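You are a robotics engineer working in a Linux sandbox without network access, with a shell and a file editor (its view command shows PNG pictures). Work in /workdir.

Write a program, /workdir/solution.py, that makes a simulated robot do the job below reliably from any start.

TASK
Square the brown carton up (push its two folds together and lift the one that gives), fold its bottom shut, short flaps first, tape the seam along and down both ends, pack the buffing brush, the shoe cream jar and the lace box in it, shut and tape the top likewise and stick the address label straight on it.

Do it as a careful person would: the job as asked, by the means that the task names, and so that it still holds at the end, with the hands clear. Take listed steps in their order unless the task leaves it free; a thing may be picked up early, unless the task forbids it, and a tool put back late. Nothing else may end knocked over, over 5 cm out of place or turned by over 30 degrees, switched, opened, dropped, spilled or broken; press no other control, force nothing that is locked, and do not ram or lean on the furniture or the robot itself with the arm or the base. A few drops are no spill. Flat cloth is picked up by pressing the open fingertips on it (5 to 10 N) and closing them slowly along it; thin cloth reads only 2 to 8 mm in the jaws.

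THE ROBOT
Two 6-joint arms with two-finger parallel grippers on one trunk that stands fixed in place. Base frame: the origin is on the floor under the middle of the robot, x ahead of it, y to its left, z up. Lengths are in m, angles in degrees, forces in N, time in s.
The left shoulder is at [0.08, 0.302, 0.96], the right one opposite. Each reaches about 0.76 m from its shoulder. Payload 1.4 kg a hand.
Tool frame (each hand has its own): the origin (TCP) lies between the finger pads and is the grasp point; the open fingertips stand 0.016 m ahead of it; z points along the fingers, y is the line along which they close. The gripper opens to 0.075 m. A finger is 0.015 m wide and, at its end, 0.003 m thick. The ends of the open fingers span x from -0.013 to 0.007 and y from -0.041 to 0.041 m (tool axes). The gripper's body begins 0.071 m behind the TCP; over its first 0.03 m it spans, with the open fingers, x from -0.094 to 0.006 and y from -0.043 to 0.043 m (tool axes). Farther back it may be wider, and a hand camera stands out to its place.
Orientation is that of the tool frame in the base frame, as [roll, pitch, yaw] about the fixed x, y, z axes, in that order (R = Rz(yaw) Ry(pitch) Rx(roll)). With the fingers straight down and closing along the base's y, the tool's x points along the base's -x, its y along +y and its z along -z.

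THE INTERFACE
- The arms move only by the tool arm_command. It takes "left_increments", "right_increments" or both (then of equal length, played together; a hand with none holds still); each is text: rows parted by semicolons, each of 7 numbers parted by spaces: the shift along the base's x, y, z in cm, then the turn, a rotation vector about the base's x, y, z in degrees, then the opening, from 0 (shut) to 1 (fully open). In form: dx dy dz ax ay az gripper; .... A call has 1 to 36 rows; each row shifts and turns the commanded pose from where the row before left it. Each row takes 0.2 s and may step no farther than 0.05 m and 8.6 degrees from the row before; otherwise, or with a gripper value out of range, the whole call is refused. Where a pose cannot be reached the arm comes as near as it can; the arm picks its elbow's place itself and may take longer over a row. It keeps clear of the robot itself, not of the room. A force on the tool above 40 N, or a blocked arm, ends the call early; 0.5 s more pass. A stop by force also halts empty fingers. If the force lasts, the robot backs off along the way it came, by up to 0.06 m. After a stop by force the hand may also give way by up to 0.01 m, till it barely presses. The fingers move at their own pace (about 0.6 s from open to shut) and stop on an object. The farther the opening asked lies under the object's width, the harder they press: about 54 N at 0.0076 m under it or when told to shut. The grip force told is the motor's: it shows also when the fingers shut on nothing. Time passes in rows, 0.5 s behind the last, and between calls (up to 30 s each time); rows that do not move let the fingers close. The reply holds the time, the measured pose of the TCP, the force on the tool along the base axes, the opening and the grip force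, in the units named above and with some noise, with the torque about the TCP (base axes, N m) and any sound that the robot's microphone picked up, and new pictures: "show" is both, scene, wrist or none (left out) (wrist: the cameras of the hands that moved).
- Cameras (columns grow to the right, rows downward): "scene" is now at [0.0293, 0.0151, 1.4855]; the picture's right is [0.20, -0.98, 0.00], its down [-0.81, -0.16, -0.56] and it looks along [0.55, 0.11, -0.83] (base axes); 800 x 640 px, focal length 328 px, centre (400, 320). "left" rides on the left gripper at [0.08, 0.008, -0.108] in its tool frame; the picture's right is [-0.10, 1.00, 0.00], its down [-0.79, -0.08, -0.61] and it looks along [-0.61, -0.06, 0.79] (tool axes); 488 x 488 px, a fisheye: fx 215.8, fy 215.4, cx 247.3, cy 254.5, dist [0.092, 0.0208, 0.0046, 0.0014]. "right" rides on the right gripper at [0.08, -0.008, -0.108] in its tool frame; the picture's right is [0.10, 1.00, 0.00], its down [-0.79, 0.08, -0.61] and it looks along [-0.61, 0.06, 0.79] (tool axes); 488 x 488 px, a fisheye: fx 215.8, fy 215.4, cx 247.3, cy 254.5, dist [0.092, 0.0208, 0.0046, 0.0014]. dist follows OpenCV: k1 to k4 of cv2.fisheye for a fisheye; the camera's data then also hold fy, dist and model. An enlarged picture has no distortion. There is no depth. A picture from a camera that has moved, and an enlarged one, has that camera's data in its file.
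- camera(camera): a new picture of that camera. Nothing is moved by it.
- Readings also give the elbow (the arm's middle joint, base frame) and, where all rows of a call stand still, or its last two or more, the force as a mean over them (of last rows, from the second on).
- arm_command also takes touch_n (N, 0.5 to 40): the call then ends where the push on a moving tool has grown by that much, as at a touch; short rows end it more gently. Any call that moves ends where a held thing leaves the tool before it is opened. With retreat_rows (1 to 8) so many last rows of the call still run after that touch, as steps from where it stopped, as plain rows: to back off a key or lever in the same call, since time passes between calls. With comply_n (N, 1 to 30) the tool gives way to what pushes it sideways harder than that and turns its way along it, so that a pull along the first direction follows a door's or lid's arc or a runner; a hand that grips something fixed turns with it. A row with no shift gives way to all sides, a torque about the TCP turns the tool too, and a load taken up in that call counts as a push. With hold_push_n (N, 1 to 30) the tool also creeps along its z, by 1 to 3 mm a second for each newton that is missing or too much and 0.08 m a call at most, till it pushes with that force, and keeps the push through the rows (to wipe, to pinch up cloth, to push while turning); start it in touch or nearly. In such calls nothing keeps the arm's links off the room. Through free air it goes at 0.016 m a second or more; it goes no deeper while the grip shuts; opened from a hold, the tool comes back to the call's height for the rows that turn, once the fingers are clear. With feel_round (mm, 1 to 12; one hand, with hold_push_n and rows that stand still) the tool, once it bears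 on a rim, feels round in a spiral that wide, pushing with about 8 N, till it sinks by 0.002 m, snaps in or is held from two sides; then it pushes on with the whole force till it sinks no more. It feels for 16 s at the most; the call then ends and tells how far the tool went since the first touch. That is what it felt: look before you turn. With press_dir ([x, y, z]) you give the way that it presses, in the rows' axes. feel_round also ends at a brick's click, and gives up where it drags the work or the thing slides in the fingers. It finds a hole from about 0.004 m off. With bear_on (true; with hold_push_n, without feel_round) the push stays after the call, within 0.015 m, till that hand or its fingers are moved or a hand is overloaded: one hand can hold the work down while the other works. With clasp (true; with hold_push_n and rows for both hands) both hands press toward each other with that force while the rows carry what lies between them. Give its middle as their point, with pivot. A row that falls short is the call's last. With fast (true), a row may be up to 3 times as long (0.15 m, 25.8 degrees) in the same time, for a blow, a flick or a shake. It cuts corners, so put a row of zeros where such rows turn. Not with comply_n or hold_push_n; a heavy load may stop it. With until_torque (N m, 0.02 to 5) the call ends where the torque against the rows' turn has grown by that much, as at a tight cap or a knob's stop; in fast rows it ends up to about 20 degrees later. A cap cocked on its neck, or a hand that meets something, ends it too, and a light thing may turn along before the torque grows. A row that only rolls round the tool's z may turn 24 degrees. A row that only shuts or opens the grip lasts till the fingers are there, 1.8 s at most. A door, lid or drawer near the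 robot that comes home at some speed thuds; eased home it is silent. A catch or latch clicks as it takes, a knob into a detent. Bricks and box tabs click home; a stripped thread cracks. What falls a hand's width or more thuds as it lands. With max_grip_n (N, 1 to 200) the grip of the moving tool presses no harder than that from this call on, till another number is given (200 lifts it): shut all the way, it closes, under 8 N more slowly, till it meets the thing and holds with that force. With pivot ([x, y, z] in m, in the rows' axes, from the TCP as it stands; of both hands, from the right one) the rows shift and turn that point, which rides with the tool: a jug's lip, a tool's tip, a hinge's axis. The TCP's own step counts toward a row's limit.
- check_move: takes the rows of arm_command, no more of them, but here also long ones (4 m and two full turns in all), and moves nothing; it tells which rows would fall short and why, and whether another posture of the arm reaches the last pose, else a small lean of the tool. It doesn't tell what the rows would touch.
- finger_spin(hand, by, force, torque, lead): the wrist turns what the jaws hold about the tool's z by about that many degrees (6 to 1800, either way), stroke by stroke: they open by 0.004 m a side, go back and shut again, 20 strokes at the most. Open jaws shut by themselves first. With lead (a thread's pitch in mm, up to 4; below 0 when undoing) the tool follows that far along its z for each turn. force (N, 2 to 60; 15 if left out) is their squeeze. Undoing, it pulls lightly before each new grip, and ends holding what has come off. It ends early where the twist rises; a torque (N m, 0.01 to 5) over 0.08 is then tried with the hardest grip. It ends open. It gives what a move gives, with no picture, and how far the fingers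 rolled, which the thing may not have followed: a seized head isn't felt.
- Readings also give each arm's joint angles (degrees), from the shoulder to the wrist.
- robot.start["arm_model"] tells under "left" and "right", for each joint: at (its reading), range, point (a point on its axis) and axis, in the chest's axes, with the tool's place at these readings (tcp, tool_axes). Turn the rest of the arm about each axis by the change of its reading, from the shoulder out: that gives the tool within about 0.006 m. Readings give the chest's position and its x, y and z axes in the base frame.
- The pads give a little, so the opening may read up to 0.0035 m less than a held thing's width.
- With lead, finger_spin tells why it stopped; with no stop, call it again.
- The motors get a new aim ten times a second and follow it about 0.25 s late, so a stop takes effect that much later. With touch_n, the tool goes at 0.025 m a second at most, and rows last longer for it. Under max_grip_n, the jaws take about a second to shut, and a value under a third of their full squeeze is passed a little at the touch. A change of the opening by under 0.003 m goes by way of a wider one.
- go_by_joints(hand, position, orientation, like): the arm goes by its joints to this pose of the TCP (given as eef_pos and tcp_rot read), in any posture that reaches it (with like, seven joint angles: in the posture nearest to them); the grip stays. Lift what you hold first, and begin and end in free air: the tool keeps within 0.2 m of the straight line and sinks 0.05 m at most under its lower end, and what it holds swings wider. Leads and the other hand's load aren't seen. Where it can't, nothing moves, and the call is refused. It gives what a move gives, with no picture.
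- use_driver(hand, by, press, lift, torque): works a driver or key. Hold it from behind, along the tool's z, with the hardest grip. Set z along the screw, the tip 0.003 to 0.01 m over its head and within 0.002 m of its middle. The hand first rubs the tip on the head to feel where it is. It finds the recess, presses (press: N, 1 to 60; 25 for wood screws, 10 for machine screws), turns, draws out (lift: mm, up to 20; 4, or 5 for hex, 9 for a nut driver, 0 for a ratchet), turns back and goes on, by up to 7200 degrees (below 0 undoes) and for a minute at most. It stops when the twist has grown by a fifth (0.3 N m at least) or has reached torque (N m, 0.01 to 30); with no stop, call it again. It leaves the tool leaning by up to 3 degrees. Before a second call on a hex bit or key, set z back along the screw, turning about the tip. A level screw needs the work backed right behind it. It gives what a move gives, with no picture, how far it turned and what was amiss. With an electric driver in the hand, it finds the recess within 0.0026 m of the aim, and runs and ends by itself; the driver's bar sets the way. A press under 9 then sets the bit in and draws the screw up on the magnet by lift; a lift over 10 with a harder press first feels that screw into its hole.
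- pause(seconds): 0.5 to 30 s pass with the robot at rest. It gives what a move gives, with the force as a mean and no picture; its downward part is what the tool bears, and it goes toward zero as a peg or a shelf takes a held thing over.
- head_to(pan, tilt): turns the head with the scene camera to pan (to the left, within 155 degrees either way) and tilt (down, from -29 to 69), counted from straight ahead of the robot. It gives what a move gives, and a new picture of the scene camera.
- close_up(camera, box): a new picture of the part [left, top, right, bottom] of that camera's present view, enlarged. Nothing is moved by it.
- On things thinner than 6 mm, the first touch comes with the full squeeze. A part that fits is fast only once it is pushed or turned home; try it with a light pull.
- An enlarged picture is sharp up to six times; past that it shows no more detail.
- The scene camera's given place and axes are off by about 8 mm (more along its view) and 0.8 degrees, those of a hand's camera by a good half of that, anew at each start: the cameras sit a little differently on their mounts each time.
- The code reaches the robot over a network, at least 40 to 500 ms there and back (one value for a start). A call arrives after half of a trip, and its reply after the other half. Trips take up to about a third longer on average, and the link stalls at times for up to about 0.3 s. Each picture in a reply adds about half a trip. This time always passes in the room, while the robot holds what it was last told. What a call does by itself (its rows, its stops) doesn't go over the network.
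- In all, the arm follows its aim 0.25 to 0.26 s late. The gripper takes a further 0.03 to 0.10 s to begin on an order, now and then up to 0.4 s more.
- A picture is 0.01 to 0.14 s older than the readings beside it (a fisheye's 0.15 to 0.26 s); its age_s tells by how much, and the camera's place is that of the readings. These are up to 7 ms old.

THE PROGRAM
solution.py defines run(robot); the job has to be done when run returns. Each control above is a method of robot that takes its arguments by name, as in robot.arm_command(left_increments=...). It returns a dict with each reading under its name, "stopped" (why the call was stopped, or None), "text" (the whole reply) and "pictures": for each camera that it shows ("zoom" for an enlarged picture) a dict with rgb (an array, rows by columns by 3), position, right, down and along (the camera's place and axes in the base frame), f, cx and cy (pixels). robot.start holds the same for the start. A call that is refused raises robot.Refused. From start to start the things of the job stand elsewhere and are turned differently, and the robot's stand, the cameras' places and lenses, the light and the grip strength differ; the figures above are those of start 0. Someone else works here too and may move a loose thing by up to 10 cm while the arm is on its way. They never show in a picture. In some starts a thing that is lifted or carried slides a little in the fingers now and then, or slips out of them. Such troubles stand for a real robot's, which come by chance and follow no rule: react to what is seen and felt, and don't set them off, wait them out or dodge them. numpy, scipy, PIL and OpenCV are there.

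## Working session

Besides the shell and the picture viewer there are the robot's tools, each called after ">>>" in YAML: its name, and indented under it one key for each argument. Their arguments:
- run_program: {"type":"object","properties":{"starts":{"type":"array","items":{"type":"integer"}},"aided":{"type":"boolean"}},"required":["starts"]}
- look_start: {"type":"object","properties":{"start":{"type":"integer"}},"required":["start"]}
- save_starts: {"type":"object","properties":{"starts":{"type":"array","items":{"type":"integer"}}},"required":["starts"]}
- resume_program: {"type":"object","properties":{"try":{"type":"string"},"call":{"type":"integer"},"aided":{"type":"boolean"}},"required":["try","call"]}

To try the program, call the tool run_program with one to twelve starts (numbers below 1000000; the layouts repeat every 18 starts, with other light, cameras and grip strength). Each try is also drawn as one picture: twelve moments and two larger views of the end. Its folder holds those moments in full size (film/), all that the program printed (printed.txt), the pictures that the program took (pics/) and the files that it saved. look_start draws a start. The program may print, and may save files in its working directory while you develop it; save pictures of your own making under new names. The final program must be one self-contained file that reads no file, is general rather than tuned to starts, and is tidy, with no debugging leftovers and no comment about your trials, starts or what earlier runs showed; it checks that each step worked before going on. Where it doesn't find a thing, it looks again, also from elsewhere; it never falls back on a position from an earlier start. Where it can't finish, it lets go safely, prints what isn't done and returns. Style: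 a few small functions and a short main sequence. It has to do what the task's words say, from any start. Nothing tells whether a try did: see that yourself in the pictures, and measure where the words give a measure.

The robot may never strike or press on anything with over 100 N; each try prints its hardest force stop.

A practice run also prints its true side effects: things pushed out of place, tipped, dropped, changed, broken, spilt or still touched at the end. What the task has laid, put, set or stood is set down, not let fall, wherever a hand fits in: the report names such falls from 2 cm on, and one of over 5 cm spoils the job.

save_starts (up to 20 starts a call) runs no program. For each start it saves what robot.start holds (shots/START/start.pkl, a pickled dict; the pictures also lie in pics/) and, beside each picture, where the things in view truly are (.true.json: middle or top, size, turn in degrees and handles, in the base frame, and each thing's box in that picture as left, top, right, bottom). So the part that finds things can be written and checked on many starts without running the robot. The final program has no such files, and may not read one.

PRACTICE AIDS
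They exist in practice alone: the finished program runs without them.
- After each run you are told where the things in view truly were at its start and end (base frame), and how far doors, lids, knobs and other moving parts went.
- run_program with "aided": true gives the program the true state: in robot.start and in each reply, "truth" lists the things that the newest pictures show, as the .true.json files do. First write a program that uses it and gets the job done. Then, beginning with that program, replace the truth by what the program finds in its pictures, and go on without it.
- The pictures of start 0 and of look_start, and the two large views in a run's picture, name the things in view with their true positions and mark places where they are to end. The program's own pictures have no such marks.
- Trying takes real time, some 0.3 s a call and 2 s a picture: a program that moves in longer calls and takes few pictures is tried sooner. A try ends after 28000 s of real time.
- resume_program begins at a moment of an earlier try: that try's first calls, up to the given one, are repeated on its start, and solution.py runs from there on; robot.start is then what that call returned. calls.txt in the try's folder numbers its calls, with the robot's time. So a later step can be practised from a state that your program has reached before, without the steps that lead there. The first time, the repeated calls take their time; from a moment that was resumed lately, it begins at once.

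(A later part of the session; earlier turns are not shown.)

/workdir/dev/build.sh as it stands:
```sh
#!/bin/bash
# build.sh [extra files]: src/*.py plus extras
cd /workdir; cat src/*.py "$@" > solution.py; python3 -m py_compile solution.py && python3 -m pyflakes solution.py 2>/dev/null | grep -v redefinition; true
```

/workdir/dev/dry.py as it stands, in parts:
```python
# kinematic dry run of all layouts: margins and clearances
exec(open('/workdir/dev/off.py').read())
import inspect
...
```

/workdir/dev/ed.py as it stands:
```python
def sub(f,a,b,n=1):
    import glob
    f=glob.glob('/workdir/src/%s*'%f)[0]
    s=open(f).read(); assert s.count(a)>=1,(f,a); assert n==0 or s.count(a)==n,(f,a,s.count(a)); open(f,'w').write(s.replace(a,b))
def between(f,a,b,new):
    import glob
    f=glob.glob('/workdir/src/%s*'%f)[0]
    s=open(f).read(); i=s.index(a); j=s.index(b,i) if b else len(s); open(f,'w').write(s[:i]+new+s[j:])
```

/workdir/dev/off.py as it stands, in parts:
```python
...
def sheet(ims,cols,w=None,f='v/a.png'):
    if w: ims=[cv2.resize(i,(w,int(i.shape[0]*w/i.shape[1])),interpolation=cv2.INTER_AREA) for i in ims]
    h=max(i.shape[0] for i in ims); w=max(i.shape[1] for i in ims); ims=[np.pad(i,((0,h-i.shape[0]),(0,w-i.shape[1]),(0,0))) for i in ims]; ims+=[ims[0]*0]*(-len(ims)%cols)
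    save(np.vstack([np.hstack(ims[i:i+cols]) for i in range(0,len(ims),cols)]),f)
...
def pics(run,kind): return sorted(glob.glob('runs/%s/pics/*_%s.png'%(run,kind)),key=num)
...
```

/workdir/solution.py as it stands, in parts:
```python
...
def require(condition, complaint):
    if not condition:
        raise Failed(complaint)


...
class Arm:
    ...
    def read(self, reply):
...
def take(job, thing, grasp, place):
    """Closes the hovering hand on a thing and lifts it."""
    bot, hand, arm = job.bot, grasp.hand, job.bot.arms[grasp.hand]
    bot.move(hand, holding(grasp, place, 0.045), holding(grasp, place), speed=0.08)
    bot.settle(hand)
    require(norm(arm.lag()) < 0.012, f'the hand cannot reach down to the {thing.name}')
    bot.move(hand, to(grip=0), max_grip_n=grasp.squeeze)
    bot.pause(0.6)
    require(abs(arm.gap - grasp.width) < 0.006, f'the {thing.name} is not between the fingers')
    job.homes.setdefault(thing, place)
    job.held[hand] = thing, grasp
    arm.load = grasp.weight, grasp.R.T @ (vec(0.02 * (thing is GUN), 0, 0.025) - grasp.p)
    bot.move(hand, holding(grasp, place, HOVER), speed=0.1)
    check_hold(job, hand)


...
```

```bash
cd /workdir; grep -H "left the tool\|slipped\|not between\|not to be found" runs/09[5-9]_*/printed.txt runs/10[0-3]_*/printed.txt | cut -c1-170 | sort | uniq -c | head -50; for d in runs/09[5-9]_* runs/10[0-3]_*; do if grep -q "left the tool\|slipped" $d/printed.txt; then echo $d: $(tail -1 $d/printed.txt | cut -c1-90); fi; done; ls -d runs/09[5-9]_* runs/10[0-3]_* | wc -l; cat src/10_arms.py | sed -n 95,330p
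```

```text
      1 runs/098_start111/printed.txt:Trouble: stopped in row 6 (right hand): the held thing left the tool; the commanded pose is now the measured one.
      1 runs/098_start111/printed.txt:Trouble: the tape gun has slipped out.
      3 runs/098_start116/printed.txt:Trouble: the shoe cream jar is not to be found.
      1 runs/102_start162/printed.txt:Trouble: stopped in row 18 (right hand): the held thing left the tool; the commanded pose is now the measured one.
      1 runs/103_start175/printed.txt:Trouble: stopped in row 2 (left hand): the held thing left the tool; the commanded pose is now the measured one.
      4 runs/103_start175/printed.txt:Trouble: the buffing brush is not between the fingers.
runs/098_start111: The carton is packed, taped and labelled.
runs/102_start162: Not done: put the tape gun back
runs/103_start175: Not done: make room on the left; square the carton up; stand it bottom up; true it up for
73
def distance(points, place, blocks):
    """How far each point is from blocks that stand at a place; below zero inside of them."""
    own = place.own(points)
    beyond = np.array([np.maximum(b.min(0) - own, own - b.max(0)) for b in blocks])
    return (norm(np.maximum(beyond, 0)) + np.minimum(beyond.max(-1), 0)).min(0)


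def clearance(balls, places):
    """The least gap between balls and the things that stand at these places."""
    return min(((distance(balls[:, :3], place, thing.bulk) - balls[:, 3]).min()
                for thing, place in places.items()), default=1)


def to(p=None, R=None, grip=None, push=None, at=None, finger=None):
    """A waypoint: the tool's point `at` (on one finger, if named) goes to p and pushes so hard.

    Whatever is left out stays as it was.
    """
    given = dict(p=p, R=R, grip=grip, push=push, at=at, finger=finger)
    return {key: value for key, value in given.items() if value is not None}


class Arm:
    """One soft arm: where it truly is, and what to tell it so that it gets and pushes somewhere."""

    def __init__(self, hand, reply):
        self.hand = hand
        self.error = np.zeros(9)            # of the readings: six joint angles and a shift
        self.bend = np.zeros(6)
        self.at, self.finger, self.load = TCP, 0, None
        self.grip = 0 if reply[hand + '_grip_force'] > 5 else reply[hand + '_finger_gap'] / OPENING
        self.read(reply)
        self.reset()

    def read(self, reply):
        turned = Rotation.from_euler('xyz', reply[self.hand + '_tcp_rot'], degrees=True)
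        self.reading = np.array(reply[self.hand + '_eef_pos']), turned.as_matrix()
        q = joints_for(self.hand, *self.reading)
        self.read_q = np.delete(reply[self.hand + '_joint angles'], 2) if q is None else q
        self.true_q = self.read_q + self.error[:6] + self.bend
        self.true_p, self.true_R = self.pose(self.true_q)
        self.gap = reply[self.hand + '_finger_gap']

    def pose(self, q):
        p, R = tool_pose(self.hand, q)
        return p + self.error[6:], R

    def rest(self):
        """Takes the place where the arm is as its aim."""
        self.p, self.R, self.q = self.now(), self.true_R, self.true_q
        self.push, self.bias, self.way = np.zeros(3), np.zeros(6), np.zeros(6)

    def reset(self):
        """Takes the place where the arm is as its last command, too."""
        self.told = self.reading
        self.rest()

    def point(self):
        return self.at + Y * self.finger * self.grip * OPENING / 2

    def now(self):
        return self.true_p + self.true_R @ self.point()

    def lag(self):
        return self.p - self.now()

    def use(self, at=None, finger=None):
        """Makes another point of the tool the one that is steered."""
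        old = self.point()
        if at is not None:
            self.at, self.finger = at, 0
        if finger is not None:
            self.finger = finger
        self.p = self.p + self.R @ (self.point() - old)

    def solve(self, p, R):
        q = joints_for(self.hand, p - R @ self.point() - self.error[6:], R, slack=0.025)
        require(q is not None, f'the {self.hand} arm cannot reach so far')
        return q

    def stiffness(self):
        J = jacobian(self.hand, self.q, self.point())
        return np.linalg.inv(J @ (J / STIFFNESS).T)

    def command(self):
        """The pose and opening to ask for, allowing for friction, load and the push."""
        q = self.solve(self.p, self.R)
        self.way = np.where(abs(q - self.q) > 0.03, np.sign(q - self.q), self.way)
        self.q = q
        torque = jacobian(self.hand, q, self.point()).T @ self.push
        give = torque / STIFFNESS
        gives = vec(norm(jacobian(self.hand, q, TCP) @ give), abs(give).max())
        torque /= max(1, *gives / MOST_GIVE)
        if self.load is not None:
            weight, centre = self.load
            torque += jacobian(self.hand, q, centre)[2] * weight
        self.bend = -FLEX * torque
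        asked = (q - self.error[:6] - self.bend + self.bias + self.way * FRICTION
                 + np.degrees(torque / STIFFNESS))
        asked = np.clip(asked, LIMITS[:, 0] + 0.3, LIMITS[:, 1] - 0.3)
        return (*tool_pose(self.hand, asked), min(self.grip, 1))

    def correct(self, joints=6):
        """Shifts the command by what the first so many joints have fallen short."""
        short = (self.q - self.true_q) * (np.arange(6) < joints)
        reverses = (abs(short) > 0.12) & (short * self.way < 0)
        self.bias = self.bias + 0.8 * short + 0.6 * reverses * self.way * FRICTION
        self.way = np.where(reverses, -self.way, self.way)
        return self.command()


class Bot:
    """Both arms and the cameras."""

    def __init__(self, robot, places):
        self.robot, self.places = robot, places
        self.reply = robot.pause(seconds=0.5)
        self.arms = {hand: Arm(hand, self.reply) for hand in SIDE}
        self.left, self.right = self.arms.values()
        self.mounts = {camera: np.zeros(6) for camera in ('scene', *SIDE)}
        self.overview = None

    def go(self, left=None, right=None, speed=0.2, spin=50, **options):
        """Takes one or both hands through a waypoint or a list of them, in step."""
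        paths = {hand: [path] if isinstance(path, dict) else path
                 for hand, path in zip(SIDE, (left, right)) if path is not None}
        rows = {hand: [] for hand in paths}
        for i in range(max(map(len, paths.values()))):
            legs = {hand: self.leg(hand, path[i] if i < len(path) else {})
                    for hand, path in paths.items()}
            count = max(max(norm(new.p - old.p) / (0.2 * speed),
                            norm(turn_between(old.R, new.R)) / (0.2 * spin),
                            norm(new.push - old.push) / 3,
                            6 * abs((new.grip - old.grip) * self.arms[hand].finger))
                        for hand, (old, new) in legs.items())
            for t, hand in product(np.linspace(0, 1, int(count) + 2)[1:], legs):
                arm, (old, new) = self.arms[hand], legs[hand]
                arm.R = from_rotvec(turn_between(old.R, new.R) * t) @ old.R
                arm.p, arm.grip = mix(old.p, new.p, t), mix(old.grip, new.grip, t)
                arm.push = mix(old.push, new.push, t)
                rows[hand].append(arm.command())
        self.send(rows, **options)

    def leg(self, hand, waypoint):
        arm = self.arms[hand]
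        arm.use(waypoint.get('at'), waypoint.get('finger'))
        old = Aim(arm.p, arm.R, arm.grip, arm.push)
        return old, old._replace(**{key: waypoint[key] for key in Aim._fields if key in waypoint})

    def move(self, hand, *path, **options):
        self.go(**{hand: list(path)}, **options)

    def together(self, pose, *steps, **options):
        """Takes both hands through the waypoints that pose(hand, *step) gives."""
        self.go(*([pose(hand, *step) for step in steps] for hand in SIDE), **options)

    def travel(self, left=None, right=None):
        """Takes free hands to a waypoint, or to joint angles, by turning each joint evenly."""
        legs = {}
        for arm, goal in zip(self.arms.values(), (left, right)):
            if isinstance(goal, dict):
                arm.use(goal.get('at'), goal.get('finger'))
                arm.grip = goal.get('grip', arm.grip)
                goal = arm.solve(goal['p'], goal['R'])
            if goal is not None:
                legs[arm] = arm.q, goal
        count = int(max(abs(end - start).max() for start, end in legs.values()) / 11) + 2
        rows = {arm.hand: [] for arm in legs}
        for arm, (start, end) in legs.items():
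            for p, arm.R in self.hopping(arm, np.linspace(start, end, count)):
                arm.p, arm.push = p + arm.R @ arm.point(), FREE
                rows[arm.hand].append(arm.command())
        self.send(rows)

    def hopping(self, arm, postures):
        """The tool's poses after the first, raised where the arm would come too near a thing."""
        poses = [arm.pose(q) for q in postures]
        balls = [hand_balls(arm.hand, *tool_pose(arm.hand, q), arm.grip) for q in postures]
        gaps = [clearance(some, self.places) for some in balls]
        enough = min(0.02, gaps[0], gaps[-1])
        rises = vec(*(next((up for up in np.arange(0, 0.07, 0.01) if gap >= enough
                            or clearance(some + (0, 0, up, 0), self.places) >= enough), 0)
                      for some, gap in zip(balls, gaps)))
        steps = np.arange(len(poses))
        rises = (rises - 0.015 * abs(steps - steps[:, None])).max(1)
        return [(p + Z * rise, R) for (p, R), rise in zip(poses, rises)][1:] + poses[-1:]

    def settle(self, *hands, tries=1, within=0.0012):
        """Brings hands nearer to their aims, unless something seems to hold them up."""
        for _ in range(tries):
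            rows = {hand: [self.arms[hand].correct()] for hand in hands or SIDE
                    if within < norm(self.arms[hand].lag()) < 0.018}
            if rows:
                self.send(rows)

    def send(self, rows, **options):
        lines = {hand: [] for hand in rows}
        for commands in zip(*rows.values()):
            steps = [np.r_[100 * (p - self.arms[hand].told[0]),
                           turn_between(self.arms[hand].told[1], R)]
                     for hand, (p, R, _) in zip(rows, commands)]
            parts = 1 + int(max(max(norm(step[:3]) / 4.9, norm(step[3:]) / 8.5) for step in steps))
            for hand, step, (p, R, grip) in zip(rows, steps, commands):
                lines[hand] += [' '.join(f'{x:.4f}' for x in (*step / parts, grip))] * parts
                self.arms[hand].told = p, R
        for i in range(0, len(lines[hand]), 36):
            texts = {hand + '_increments': ';'.join(lines[hand][i:i + 36]) for hand in lines}
            self.take(self.robot.arm_command(**texts, **options))

    def take(self, reply):
        self.reply = reply
        for arm in self.arms.values():
            arm.read(reply)
        if reply['stopped'] or 'out of reach' in reply['text']:
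            for arm in self.arms.values():
                arm.reset()
            raise Failed(reply['stopped'] or 'a pose was out of reach')

    def pause(self, seconds):
        self.take(self.robot.pause(seconds=seconds))

    def heard(self, sound):
        lines = self.reply['text'].split('\n')
        return any(line.startswith('heard') and sound in line for line in lines)

    def view(self, picture, camera):
        if camera == 'scene':
            return View(picture).mounted(self.mounts[camera])
        arm = self.arms[camera]
        view = View(picture).carried(arm.reading, (arm.true_p, arm.true_R))
        return view.mounted(self.mounts[camera])

    def look(self, point, radius):
        """An enlarged picture of a place, from the head."""
        width, height = self.overview.size
        half = np.clip(self.overview.f * radius / norm(point - self.overview.position), 54, 300)
```

```bash
cd /workdir; sed -n 225,265p runs/103_start175/calls.txt | tr '\n' ';'; python3 - <<'E'
exec(open('/workdir/dev/ed.py').read())
sub('40','''    require(abs(arm.gap - grasp.width) < 0.006, f'the {thing.name} is not between the fingers')
    job.homes.setdefault(thing, place)
    job.held[hand] = thing, grasp
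''','''    narrowest = min(grasp.width, thing.bulk[0][:, 2].max())     # it may have fallen on its side
    require(0.7 * narrowest < arm.gap < grasp.width + 0.006,
            f'the {thing.name} is not between the fingers')
    job.homes.setdefault(thing, place)
    job.held[hand] = thing, grasp._replace(width=min(grasp.width, arm.gap + 0.006))
''')
E
cp solution.py /workdir/dev/solution_103.py; dev/build.sh; diff dev/solution_103.py solution.py; awk 'length>100' solution.py; python3 -c "import ast;ast.parse(open('solution.py').read())"; nproc
```

```text
225 365.4 s arm_command;226 366.3 s arm_command;227 367.3 s arm_command;228 368.5 s pause;229 368.7 s camera;230 369.9 s arm_command;231 372.4 s arm_command;232 376.1 s arm_command;233 376.3 s close_up;234 380.3 s arm_command;235 382.9 s arm_command;236 383.9 s arm_command;237 384.8 s arm_command;238 386.0 s pause;239 386.2 s camera;240 387.9 s arm_command;241 388.8 s arm_command;242 391.6 s arm_command;243 392.9 s pause;244 393.9 s arm_command;245 395.2 s arm_command;246 396.1 s arm_command;247 397.4 s arm_command;248 398.4 s arm_command;249 399.9 s arm_command;250 401.0 s arm_command;251 403.2 s arm_command;252 410.2 s arm_command;253 411.1 s arm_command;254 412.2 s arm_command;255 413.1 s arm_command;256 414.6 s arm_command;257 415.8 s arm_command;258 420.1 s arm_command;259 427.0 s arm_command;260 427.9 s arm_command;261 429.0 s arm_command;262 429.9 s arm_command;263 431.4 s arm_command;264 432.6 s arm_command;265 436.9 s arm_command;1027c1027,1029
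<     require(abs(arm.gap - grasp.width) < 0.006, f'the {thing.name} is not between the fingers')
---
>     narrowest = min(grasp.width, thing.bulk[0][:, 2].max())     # it may have fallen on its side
>     require(0.7 * narrowest < arm.gap < grasp.width + 0.006,
>             f'the {thing.name} is not between the fingers')
1029c1031
<     job.held[hand] = thing, grasp
---
>     job.held[hand] = thing, grasp._replace(width=min(grasp.width, arm.gap + 0.006))
2
```

>>> run_program:
  starts: [175,162,180,181]

```text
start 175: the program ran to its end; ended at 357 s after 222 calls; force stops 0; side effects: none; picture: runs/104_start175/film.png
truly, at the start (base frame, m): buffing brush middle [0.346, 0.162, 0.757], turned 52.0 degrees; brown carton inside top [0.35, -0.024, 0.818], turned -93.0 degrees; shoe cream jar middle [0.3, -0.527, 0.76], turned -60.0 degrees; lace box middle [0.329, 0.315, 0.752], turned 134.0 degrees; address label middle [0.496, 0.193, 0.815], turned -94.0 degrees; brown carton back bottom flap middle [0.298, -0.171, 0.751], turned to 0.0 degrees (shut 90.0, open 0.0); brown carton left bottom flap middle [0.311, 0.013, 0.748], turned to 0.0 degrees (shut 90.0, open 0.0); brown carton front bottom flap middle [0.306, -0.022, 0.742], turned to 0.0 degrees (shut 90.0, open 0.0); brown carton back wall middle [0.387, -0.176, 0.751], turned to 178.0 degrees (shut 90.0, open 0.0); brown carton left wall middle [0.396, 0.009, 0.748], turned to 2.0 degrees (shut 90.0, open 0.0); brown carton back top flap middle [0.475, -0.181, 0.751], turned to 0.0 degrees (shut 90.0, open 0.0); brown carton front top flap middle [0.483, -0.031, 0.742], turned to 0.0 degrees (shut 90.0, open 0.0); brown carton left top flap middle [0.481, 0.004,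 0.748], turned to 0.0 degrees (shut 90.0, open 0.0); label feeder middle [0.522, 0.191, 0.777], turned -94.0 degrees; red tape gun middle [0.443, -0.365, 0.769], turned 15.0 degrees
truly, at the end (base frame, m): brown carton middle [0.38, 0.023, 0.742], turned -90.0 degrees; buffing brush middle [0.451, 0.362, 0.757], turned -8.0 degrees; brown carton inside top [0.335, 0.022, 0.818], turned -90.0 degrees; shoe cream jar middle [0.3, -0.527, 0.76], turned -60.0 degrees; lace box middle [0.326, 0.377, 0.752], turned 74.0 degrees; address label middle [0.496, 0.193, 0.815], turned -94.0 degrees; brown carton right bottom flap middle [0.295, -0.163, 0.744], turned to 0.0 degrees (shut 90.0, open 0.0); brown carton back bottom flap middle [0.291, -0.127, 0.751], turned to 0.0 degrees (shut 90.0, open 0.0); brown carton back wall middle [0.38, -0.127, 0.751], turned to 178.0 degrees (shut 90.0, open 0.0); red tape gun middle [0.492, -0.479, 0.769], turned -105.0 degrees; label feeder middle [0.522, 0.191, 0.777], turned -94.0 degrees; brown carton back top flap middle [0.469, -0.127, 0.751], turned to 0.0 degrees (shut 90.0, open 0.0); brown carton left bottom flap middle [0.295, 0.058, 0.748], turned to 0.0 degrees (shut 90.0, open 0.0); brown carton left wall middle [0.38, 0.058, 0.748], turned to 2.0 degrees (shut 90.0, open 0.0); brown carton left top flap middle [0.465, 0.058, 0.748], turned to 0.0 degrees (shut 90.0, open 0.0); brown carton front bottom flap middle [0.291, 0.022, 0.742], turned to 0.1 degrees (shut 90.0, open 0.0)
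truly, parts that move: brown carton back bottom flap turns from 90 (shut) to 0 (open) degrees: 0 at the start, 0 to 0 on the way, 0 at the end; brown carton left bottom flap turns from 90 (shut) to 0 (open) degrees: 0 at the start, 0 to 0 on the way, 0 at the end; brown carton front bottom flap turns from 90 (shut) to 0 (open) degrees: 0 at the start, 0 to 0.1 on the way, 0.1 at the end; brown carton back wall turns from 90 (shut) to 0 (open) degrees: 178 at the start, 178 to 178 on the way, 178 at the end; brown carton left wall turns from 90 (shut) to 0 (open) degrees: 2 at the start, 2 to 2 on the way, 2 at the end; brown carton back top flap turns from 90 (shut) to 0 (open) degrees: 0 at the start, 0 to 0 on the way, 0 at the end; brown carton front top flap turns from 90 (shut) to 0 (open) degrees: 0 at the start, 0 to 0 on the way, -0 at the end; brown carton left top flap turns from 90 (shut) to 0 (open) degrees: 0 at the start, 0 to 0 on the way, 0 at the end
Trouble: the left hand does not get down beside the carton.
Trouble: the left hand does not get down beside the carton.
Trouble: the left hand does not get down beside the carton.
Trouble: the left hand does not get down beside the carton.
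Not done: square the carton up; stand it bottom up; true it up for folding; fold the left short flap of the bottom; fold the right short flap of the bottom; fold the long flaps of the bottom; tape the bottom; turn it straight; lay it on its side; stand it upright; true it up for packing; pack the buffing brush; pack the shoe cream jar; pack the lace box; fold the left short flap of the top; fold the right short flap of the top; fold the long flaps of the top; tape the top; stick the label on; put the tape gun back

start 162: the program ran to its end; ended at 1144 s after 687 calls; force stops 0; side effects: none; picture: runs/104_start162/film.png
truly, at the start (base frame, m): buffing brush middle [0.44, 0.364, 0.757], turned -118.0 degrees; brown carton inside top [0.431, 0.107, 0.818], turned -110.0 degrees; shoe cream jar middle [0.56, -0.323, 0.76], turned 17.0 degrees; lace box middle [0.391, 0.545, 0.752], turned 120.0 degrees; address label middle [0.59, 0.417, 0.815], turned -76.0 degrees; brown carton back bottom flap middle [0.339, -0.019, 0.751], turned to 0.0 degrees (shut 90.0, open 0.0); brown carton back wall middle [0.422, -0.049, 0.751], turned to 178.0 degrees (shut 90.0, open 0.0); brown carton left bottom flap middle [0.405, 0.154, 0.748], turned to 0.0 degrees (shut 90.0, open 0.0); brown carton front bottom flap middle [0.39, 0.122, 0.742], turned to 0.0 degrees (shut 90.0, open 0.0); brown carton back top flap middle [0.506, -0.079, 0.751], turned to 0.0 degrees (shut 90.0, open 0.0); brown carton left wall middle [0.485, 0.125, 0.748], turned to 2.0 degrees (shut 90.0, open 0.0); brown carton front top flap middle [0.557, 0.062, 0.742], turned to 0.0 degrees (shut 90.0, open 0.0); red tape gun middle [0.54, -0.18, 0.769], turned 12.0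 degrees; brown carton left top flap middle [0.565, 0.096, 0.748], turned to 0.0 degrees (shut 90.0, open 0.0); label feeder middle [0.615, 0.424, 0.777], turned -76.0 degrees
truly, at the end (base frame, m): brown carton middle [0.475, 0.055, 0.792], turned -90.0 degrees; lace box middle [0.384, -0.005, 0.759], turned 90.0 degrees; address label middle [0.358, 0.058, 0.845], turned -180.0 degrees; brown carton left top flap middle [0.397, 0.128, 0.838], turned to 91.9 degrees (shut 90.0, open 0.0); brown carton left wall middle [0.397, 0.166, 0.792], turned to 89.6 degrees (shut 90.0, open 0.0); brown carton back top flap middle [0.359, 0.053, 0.843], turned to 90.1 degrees (shut 90.0, open 0.0); brown carton back wall middle [0.321, 0.053, 0.792], turned to 90.4 degrees (shut 90.0, open 0.0); brown carton front top flap middle [0.436, 0.055, 0.843], turned to 90.2 degrees (shut 90.0, open 0.0); brown carton right wall middle [0.398, -0.058, 0.792], turned to 89.6 degrees (shut 90.0, open 0.0); brown carton right top flap middle [0.398, -0.02, 0.839], turned to 89.9 degrees (shut 90.0, open 0.0); red tape gun middle [0.53, -0.184, 0.769], turned 12.0 degrees; label feeder middle [0.615, 0.424, 0.777], turned -76.0 degrees
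truly, parts that move: brown carton back bottom flap turns from 90 (shut) to 0 (open) degrees: 0 at the start, -1.5 to 90.4 on the way, 90 at the end; brown carton back wall turns from 90 (shut) to 0 (open) degrees: 178 at the start, 45 to 178 on the way, 90.4 at the end; brown carton left bottom flap turns from 90 (shut) to 0 (open) degrees: 0 at the start, 0 to 143 on the way, 89.7 at the end; brown carton front bottom flap turns from 90 (shut) to 0 (open) degrees: 0 at the start, -1.3 to 90.5 on the way, 90 at the end; brown carton back top flap turns from 90 (shut) to 0 (open) degrees: 0 at the start, -2.1 to 90.5 on the way, 90.1 at the end; brown carton left wall turns from 90 (shut) to 0 (open) degrees: 2 at the start, 2 to 135 on the way, 89.6 at the end; brown carton front top flap turns from 90 (shut) to 0 (open) degrees: 0 at the start, 0 to 90.4 on the way, 90.2 at the end; brown carton left top flap turns from 90 (shut) to 0 (open) degrees: 0 at the start, -1.5 to 151.7 on the way, 91.9 at the end
The carton is packed, taped and labelled.

start 180: the program ran to its end; ended at 1173 s after 689 calls; force stops 0; side effects: none; picture: runs/104_start180/film.png
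truly, at the start (base frame, m): buffing brush middle [0.44, 0.364, 0.757], turned -118.0 degrees; brown carton inside top [0.431, 0.107, 0.818], turned -110.0 degrees; shoe cream jar middle [0.56, -0.323, 0.76], turned 17.0 degrees; lace box middle [0.391, 0.545, 0.752], turned 120.0 degrees; address label middle [0.59, 0.417, 0.815], turned -76.0 degrees; brown carton back bottom flap middle [0.339, -0.019, 0.751], turned to 0.0 degrees (shut 90.0, open 0.0); brown carton back wall middle [0.422, -0.049, 0.751], turned to 178.0 degrees (shut 90.0, open 0.0); brown carton front bottom flap middle [0.39, 0.122, 0.742], turned to 0.0 degrees (shut 90.0, open 0.0); brown carton left bottom flap middle [0.405, 0.154, 0.748], turned to 0.0 degrees (shut 90.0, open 0.0); brown carton back top flap middle [0.506, -0.079, 0.751], turned to 0.0 degrees (shut 90.0, open 0.0); brown carton left wall middle [0.485, 0.125, 0.748], turned to 2.0 degrees (shut 90.0, open 0.0); brown carton front top flap middle [0.557, 0.062, 0.742], turned to 0.0 degrees (shut 90.0, open 0.0); label feeder middle [0.615, 0.424, 0.777], turned -76.0 degrees; brown carton left top flap middle [0.565, 0.096, 0.748], turned to 0.0 degrees (shut 90.0, open 0.0); red tape gun middle [0.54, -0.18, 0.769], turned 12.0 degrees
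truly, at the end (base frame, m): brown carton middle [0.475, 0.055, 0.792], turned -90.0 degrees; lace box middle [0.386, -0.002, 0.759], turned 89.0 degrees; address label middle [0.359, 0.055, 0.845], turned 180.0 degrees; brown carton left top flap middle [0.398, 0.128, 0.839], turned to 90.8 degrees (shut 90.0, open 0.0); brown carton left wall middle [0.398, 0.166, 0.792], turned to 89.6 degrees (shut 90.0, open 0.0); brown carton back top flap middle [0.359, 0.054, 0.843], turned to 90.2 degrees (shut 90.0, open 0.0); brown carton back wall middle [0.321, 0.054, 0.792], turned to 90.4 degrees (shut 90.0, open 0.0); brown carton front top flap middle [0.437, 0.055, 0.843], turned to 90.3 degrees (shut 90.0, open 0.0); brown carton right wall middle [0.398, -0.057, 0.792], turned to 89.6 degrees (shut 90.0, open 0.0); brown carton right top flap middle [0.398, -0.019, 0.839], turned to 90.0 degrees (shut 90.0, open 0.0); red tape gun middle [0.529, -0.18, 0.769], turned 13.0 degrees; label feeder middle [0.615, 0.424, 0.777], turned -76.0 degrees
truly, parts that move: brown carton back bottom flap turns from 90 (shut) to 0 (open) degrees: 0 at the start, -1.5 to 90.3 on the way, 90 at the end; brown carton back wall turns from 90 (shut) to 0 (open) degrees: 178 at the start, 45 to 178 on the way, 90.4 at the end; brown carton front bottom flap turns from 90 (shut) to 0 (open) degrees: 0 at the start, -1 to 90.4 on the way, 90 at the end; brown carton left bottom flap turns from 90 (shut) to 0 (open) degrees: 0 at the start, 0 to 144.3 on the way, 89.7 at the end; brown carton back top flap turns from 90 (shut) to 0 (open) degrees: 0 at the start, -1 to 90.6 on the way, 90.2 at the end; brown carton left wall turns from 90 (shut) to 0 (open) degrees: 2 at the start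, 2 to 135 on the way, 89.6 at the end; brown carton front top flap turns from 90 (shut) to 0 (open) degrees: 0 at the start, -0.4 to 90.5 on the way, 90.3 at the end; brown carton left top flap turns from 90 (shut) to 0 (open) degrees: 0 at the start, -0.6 to 149.8 on the way, 90.8 at the end
The carton is packed, taped and labelled.

start 181: the program ran to its end; ended at 1416 s after 715 calls; force stops 0; side effects: none; picture: runs/104_start181/film.png
truly, at the start (base frame, m): brown carton middle [0.401, -0.001, 0.742], turned -66.0 degrees; buffing brush middle [0.368, 0.178, 0.757], turned 0.0 degrees; brown carton inside top [0.36, -0.019, 0.818], turned -66.0 degrees; shoe cream jar middle [0.507, -0.47, 0.76], turned 24.0 degrees; lace box middle [0.339, 0.3, 0.752], turned -146.0 degrees; address label middle [0.502, 0.29, 0.815], turned -75.0 degrees; brown carton back bottom flap middle [0.382, -0.174, 0.751], turned to 0.0 degrees (shut 90.0, open 0.0); brown carton front bottom flap middle [0.32, -0.038, 0.742], turned to 0.0 degrees (shut 90.0, open 0.0); brown carton left bottom flap middle [0.309, -0.004, 0.748], turned to 0.0 degrees (shut 90.0, open 0.0); brown carton back wall middle [0.463, -0.138, 0.751], turned to 178.0 degrees (shut 90.0, open 0.0); brown carton left wall middle [0.387, 0.031, 0.748], turned to 2.0 degrees (shut 90.0, open 0.0); brown carton back top flap middle [0.544, -0.101, 0.751], turned to 0.0 degrees (shut 90.0, open 0.0); brown carton front top flap middle [0.482, 0.035, 0.742], turned to 0.0 degrees (shut 90.0, open 0.0); brown carton left top flap middle [0.464, 0.066, 0.748], turned to 0.0 degrees (shut 90.0, open 0.0); red tape gun middle [0.445, -0.332, 0.769], turned -1.0 degrees; label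 feeder middle [0.527, 0.297, 0.777], turned -75.0 degrees
truly, at the end (base frame, m): brown carton middle [0.439, -0.053, 0.792], turned -93.0 degrees; lace box middle [0.346, -0.106, 0.759], turned 87.0 degrees; address label middle [0.325, -0.045, 0.845], turned 177.0 degrees; brown carton right wall middle [0.356, -0.16, 0.792], turned to 89.8 degrees (shut 90.0, open 0.0); brown carton right top flap middle [0.358, -0.122, 0.839], turned to 90.0 degrees (shut 90.0, open 0.0); red tape gun middle [0.446, -0.333, 0.769], turned -1.0 degrees; label feeder middle [0.527, 0.297, 0.777], turned -75.0 degrees; brown carton back top flap middle [0.324, -0.047, 0.843], turned to 90.3 degrees (shut 90.0, open 0.0); brown carton front top flap middle [0.401, -0.051, 0.843], turned to 90.3 degrees (shut 90.0, open 0.0); brown carton left wall middle [0.368, 0.063, 0.792], turned to 89.8 degrees (shut 90.0, open 0.0); brown carton back wall middle [0.285, -0.045, 0.792], turned to 90.2 degrees (shut 90.0, open 0.0); brown carton left top flap middle [0.366, 0.025, 0.837], turned to 92.5 degrees (shut 90.0, open 0.0); brown carton back bottom flap middle [0.324, -0.047, 0.742], turned to 90.0 degrees (shut 90.0, open 0.0); brown carton front bottom flap middle [0.401, -0.051, 0.742], turned to 90.0 degrees (shut 90.0, open 0.0)
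truly, parts that move: brown carton back bottom flap turns from 90 (shut) to 0 (open) degrees: 0 at the start, -1.5 to 90.7 on the way, 90 at the end; brown carton front bottom flap turns from 90 (shut) to 0 (open) degrees: 0 at the start, -1.2 to 90.8 on the way, 90 at the end; brown carton left bottom flap turns from 90 (shut) to 0 (open) degrees: 0 at the start, 0 to 139.8 on the way, 89.7 at the end; brown carton back wall turns from 90 (shut) to 0 (open) degrees: 178 at the start, 45 to 178 on the way, 90.2 at the end; brown carton left wall turns from 90 (shut) to 0 (open) degrees: 2 at the start, 2 to 135 on the way, 89.8 at the end; brown carton back top flap turns from 90 (shut) to 0 (open) degrees: 0 at the start, -1.7 to 90.7 on the way, 90.3 at the end; brown carton front top flap turns from 90 (shut) to 0 (open) degrees: 0 at the start, -0.2 to 90.6 on the way, 90.3 at the end; brown carton left top flap turns from 90 (shut) to 0 (open) degrees: 0 at the start, -0.8 to 152.5 on the way, 92.5 at the end
The carton is packed, taped and labelled.
```

```bash
cd /workdir; grep -n "does not get down beside" -B62 -A42 src/50_carton.py; sed -n 165,222p runs/104_start175/calls.txt | tr '\n' ';'; ls -la --time-style=full-iso runs/104_*/printed.txt runs/103_start1{68,75,79}/printed.txt; python3 - <<'E'
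exec(open('/workdir/dev/off.py').read())
r='104_start175'
fs=pics(r,'zoom')[-6:]+sorted(glob.glob('runs/%s/film/*.png'%r))[-6:]
ims=[]
for f in fs:
    im=cv2.imread(f)[...,::-1]
    if 'film' in f: im=im[130:450,200:600]
    im=cv2.resize(im,(480,400),interpolation=cv2.INTER_AREA); cv2.putText(im,f.split('/')[-1][:-4],(5,20),0,.7,(255,255,0),2); ims.append(im)
sheet(ims,4,None,'v/c.png')
E
```

```text
7-LEAVING = (1, 0.004, 0.013), (1, 0.04, 0.035)       # how far up and out the hands go after a tip
8-
9-
10-def see_flat(job):
11-    """The flat carton's place, with its printed panel on the right."""
12-    flat = job.find(FLAT, job.places[FLAT])
13-    view = job.sight(flat.at(), 0.25).view
14-    band = np.array([*product(np.linspace(-0.012, 0.012, 7), np.linspace(0.06, 0.16, 40), [0.012])])
15-
16-    def ink(side):
17-        pixels = view.project(flat.placed(band * (1, side, 1)))
18-        u, v = np.int32(np.clip(pixels, 0, vec(*view.size) - 1)).T
19-        return np.subtract(*np.percentile(view.rgb[v, u, 0], (60, 10)))
20-
21-    return flat._replace(yaw=wrap(flat.yaw + 180 * (ink(1) > ink(-1))))
22-
23-
24-def drag_flat(job):
25-    """Brings the flat carton to its spot, in strokes of both hands."""
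26-    bot, goal = job.bot, job.flat_spot
27-    for _ in range(12):
28-        flat = see_flat(job)
29-        if flat.near(goal, 0.012, 4):
30-            return flat
31-        turn, move = np.clip(goal.yaw - flat.yaw, -25, 25), goal.at() - flat.at()
32-        middle = Place(min(flat.x, 0.47), flat.y, -turn / 2, 0.012)
33-
34-        def pose(hand, t, up, press=0, pull=0):
35-            lever = middle.at(y=0.1 * SIDE[hand]) - flat.at()
36-            path = [flat.at() + move * s + rot(Z, turn * s) @ lever for s in (0, t, 1)]
37-            return to(path[1] + Z * up, rot(Z, turn * (t - 0.5)) @ aim(-90 * SIDE[hand], 70), 1,
38-                      pull * unit(path[2] - path[0]) - Z * press, at=TIP)
39-
40-        bot.travel(*(pose(hand, 0, 0.07) for hand in SIDE))
41-        bot.together(pose, (0, 0.01))
42-        bot.settle()
43-        bot.together(pose, (0, 0), (0, 0, 4), (0.1, 0, 4, 1.5), (1, 0, 4, 1.5), (1, 0), speed=0.06,
44-                     spin=20)
45-        bot.together(pose, (1, 0.07))
46-        bot.travel(READY, READY)
47-    raise Failed('the flat carton cannot be brought to its spot')
48-
49-
50-def lifting(carton, p, push=None):
51-    """The right hand's outer fingertip at p."""
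52-    return to(p, carton.axes @ rot(X, 20) @ DOWN, 1, push, at=TIP, finger=-1)
53-
54-
55-def take_folds(bot, carton, angle, height):
56-    """Sets a finger against each outer fold of the carton, whose right wall has risen so far.
57-
58-    A flat carton gives easily only if the right fingertip is at the height of its upper layer.
59-    """
60-    left, right, along = bot.left, bot.right, carton.axes[:, 1]
61-    out = 0.122 + 0.075 * cos(angle) + 0.0036 * sin(angle)
62-    held = carton.at(-0.01, out)
63-    lifted = carton.at(-0.01, -out, max(WALL_RISE * sin(angle) - 0.008, 0))
64-    bot.travel(to(held + Z * 0.1, carton.axes @ HOLDING_FOLD, 0, at=TIP),
65-               lifting(carton, lifted + Z * 0.07))
66-    bot.go(to(held + Z * 0.025), to(lifted + Z * 0.02))
67-    bot.settle()
68-    bot.go(to(held - Z * 0.005), to(lifted - Z * 0.012 * (angle == 0)), speed=0.04)
69:    require(left.now()[2] < TABLE + 0.012, 'the left hand does not get down beside the carton')
70-    lifted[2] = right.now()[2] + height * (angle == 0)
71-    bot.go(to(left.now(), push=-Z * 6), to(lifted), speed=0.05)
72-    for _ in range(3):
73-        bot.settle('right', tries=3, within=0.0008)
74-        bot.go(right=to(lifted + along * 0.05), speed=0.03)
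75-        if angle or norm(left.now() - right.now()) > 0.36:
76-            return
77-        lifted[2] -= 0.0015
78-        bot.go(right=[to(lifted + Z * 0.005), to(lifted - Z * 0.002), to(lifted)], speed=0.05)
79-    raise Failed('the fingers do not catch the folds')
80-
81-
82-def crack(bot, along):
83-    """Pushes the two folds together and lifts the right one. Tells whether it gives."""
84-    left, right, start, spans = bot.left, bot.right, bot.right.now(), []
85-    for force, rise in (14, 0), (14, 0.055), (24, 0), (24, 0.03):
86-        bot.go(to(left.now(), push=-Z * 6 - along * 0.75 * force),
87-               to(right.now() + (Z + 0.15 * along) * rise, push=along * force), speed=0.03)
88-        spans.append(norm(left.now() - right.now()))
89-        if spans[-1] < spans[0] - 0.004:
90-            return spans[-1] > 0.32         # any less, and the finger has slipped off
91-    bot.go(to(push=-Z * 6 - along * 6), to(start, push=along * 8), speed=0.05)
92-    return False
93-
94-
95-def swing(bot, carton):
96-    """Raises the lifted wall upright, and well beyond so that it stays."""
97-    left, right, along = bot.left, bot.right, carton.axes[:, 1]
98-    start = np.degrees(np.arcsin(min((right.now()[2] - TABLE - 0.0045) / WALL_RISE, 1)))
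99-
100-    def out(angle):
101-        return sin(angle) * Z - cos(angle) * along
102-
103-    def arc(angle):
104-        inwards = np.interp(angle, (27, 40, 55, 70, 90), (14, 8, 6, 4, 2))
105-        return lifting(carton, hinge + WALL_RISE * out(angle),
106-                       3 * out(angle + 90) - inwards * out(angle))
107-
108-    hinge = right.now() - WALL_RISE * out(start)
109-    bot.go(to(push=-Z * 6 - along * 8), arc(start), speed=0.05)
110-    bot.go(to(push=-Z * 6 - along * 4), [arc(angle) for angle in np.linspace(start, 90, 7)[1:]],
111-           speed=0.06)
165 276.1 s arm_command;166 279.0 s arm_command;167 280.2 s arm_command;168 283.9 s arm_command;169 284.2 s close_up;170 284.6 s close_up;171 287.2 s arm_command;172 288.4 s arm_command;173 289.3 s arm_command;174 291.0 s arm_command;175 291.9 s arm_command;176 293.4 s arm_command;177 294.3 s arm_command;178 295.8 s arm_command;179 298.0 s arm_command;180 300.5 s arm_command;181 301.6 s arm_command;182 301.8 s close_up;183 302.6 s close_up;184 303.0 s close_up;185 305.7 s arm_command;186 306.8 s arm_command;187 307.7 s arm_command;188 309.4 s arm_command;189 310.4 s arm_command;190 311.9 s arm_command;191 313.3 s arm_command;192 314.9 s arm_command;193 316.6 s arm_command;194 319.1 s arm_command;195 320.2 s arm_command;196 320.3 s close_up;197 321.2 s close_up;198 321.6 s close_up;199 324.3 s arm_command;200 325.4 s arm_command;201 326.4 s arm_command;202 328.1 s arm_command;203 328.9 s arm_command;204 330.5 s arm_command;205 331.4 s arm_command;206 332.9 s arm_command;207 335.2 s arm_command;208 337.7 s arm_command;209 338.9 s arm_command;210 339.1 s close_up;211 340.0 s close_up;212 340.5 s close_up;213 343.1 s arm_command;214 344.2 s arm_command;215 345.1 s arm_command;216 346.9 s arm_command;217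 347.9 s arm_command;218 349.4 s arm_command;219 350.8 s arm_command;220 352.3 s arm_command;221 354.0 s arm_command;222 356.5 s arm_command;-rw-r--r-- 1 agent agent  98 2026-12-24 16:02:47.962369967 +0000 runs/103_start168/printed.txt
-rw-r--r-- 1 agent agent 992 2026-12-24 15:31:59.179014141 +0000 runs/103_start175/printed.txt
-rw-r--r-- 1 agent agent  42 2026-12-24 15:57:31.390354832 +0000 runs/103_start179/printed.txt
-rw-r--r-- 1 agent agent  42 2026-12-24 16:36:58.934468016 +0000 runs/104_start162/printed.txt
-rw-r--r-- 1 agent agent 760 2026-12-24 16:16:31.607096623 +0000 runs/104_start175/printed.txt
-rw-r--r-- 1 agent agent  42 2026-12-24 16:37:35.562469767 +0000 runs/104_start180/printed.txt
-rw-r--r-- 1 agent agent  42 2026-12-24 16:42:25.046483606 +0000 runs/104_start181/printed.txt
```

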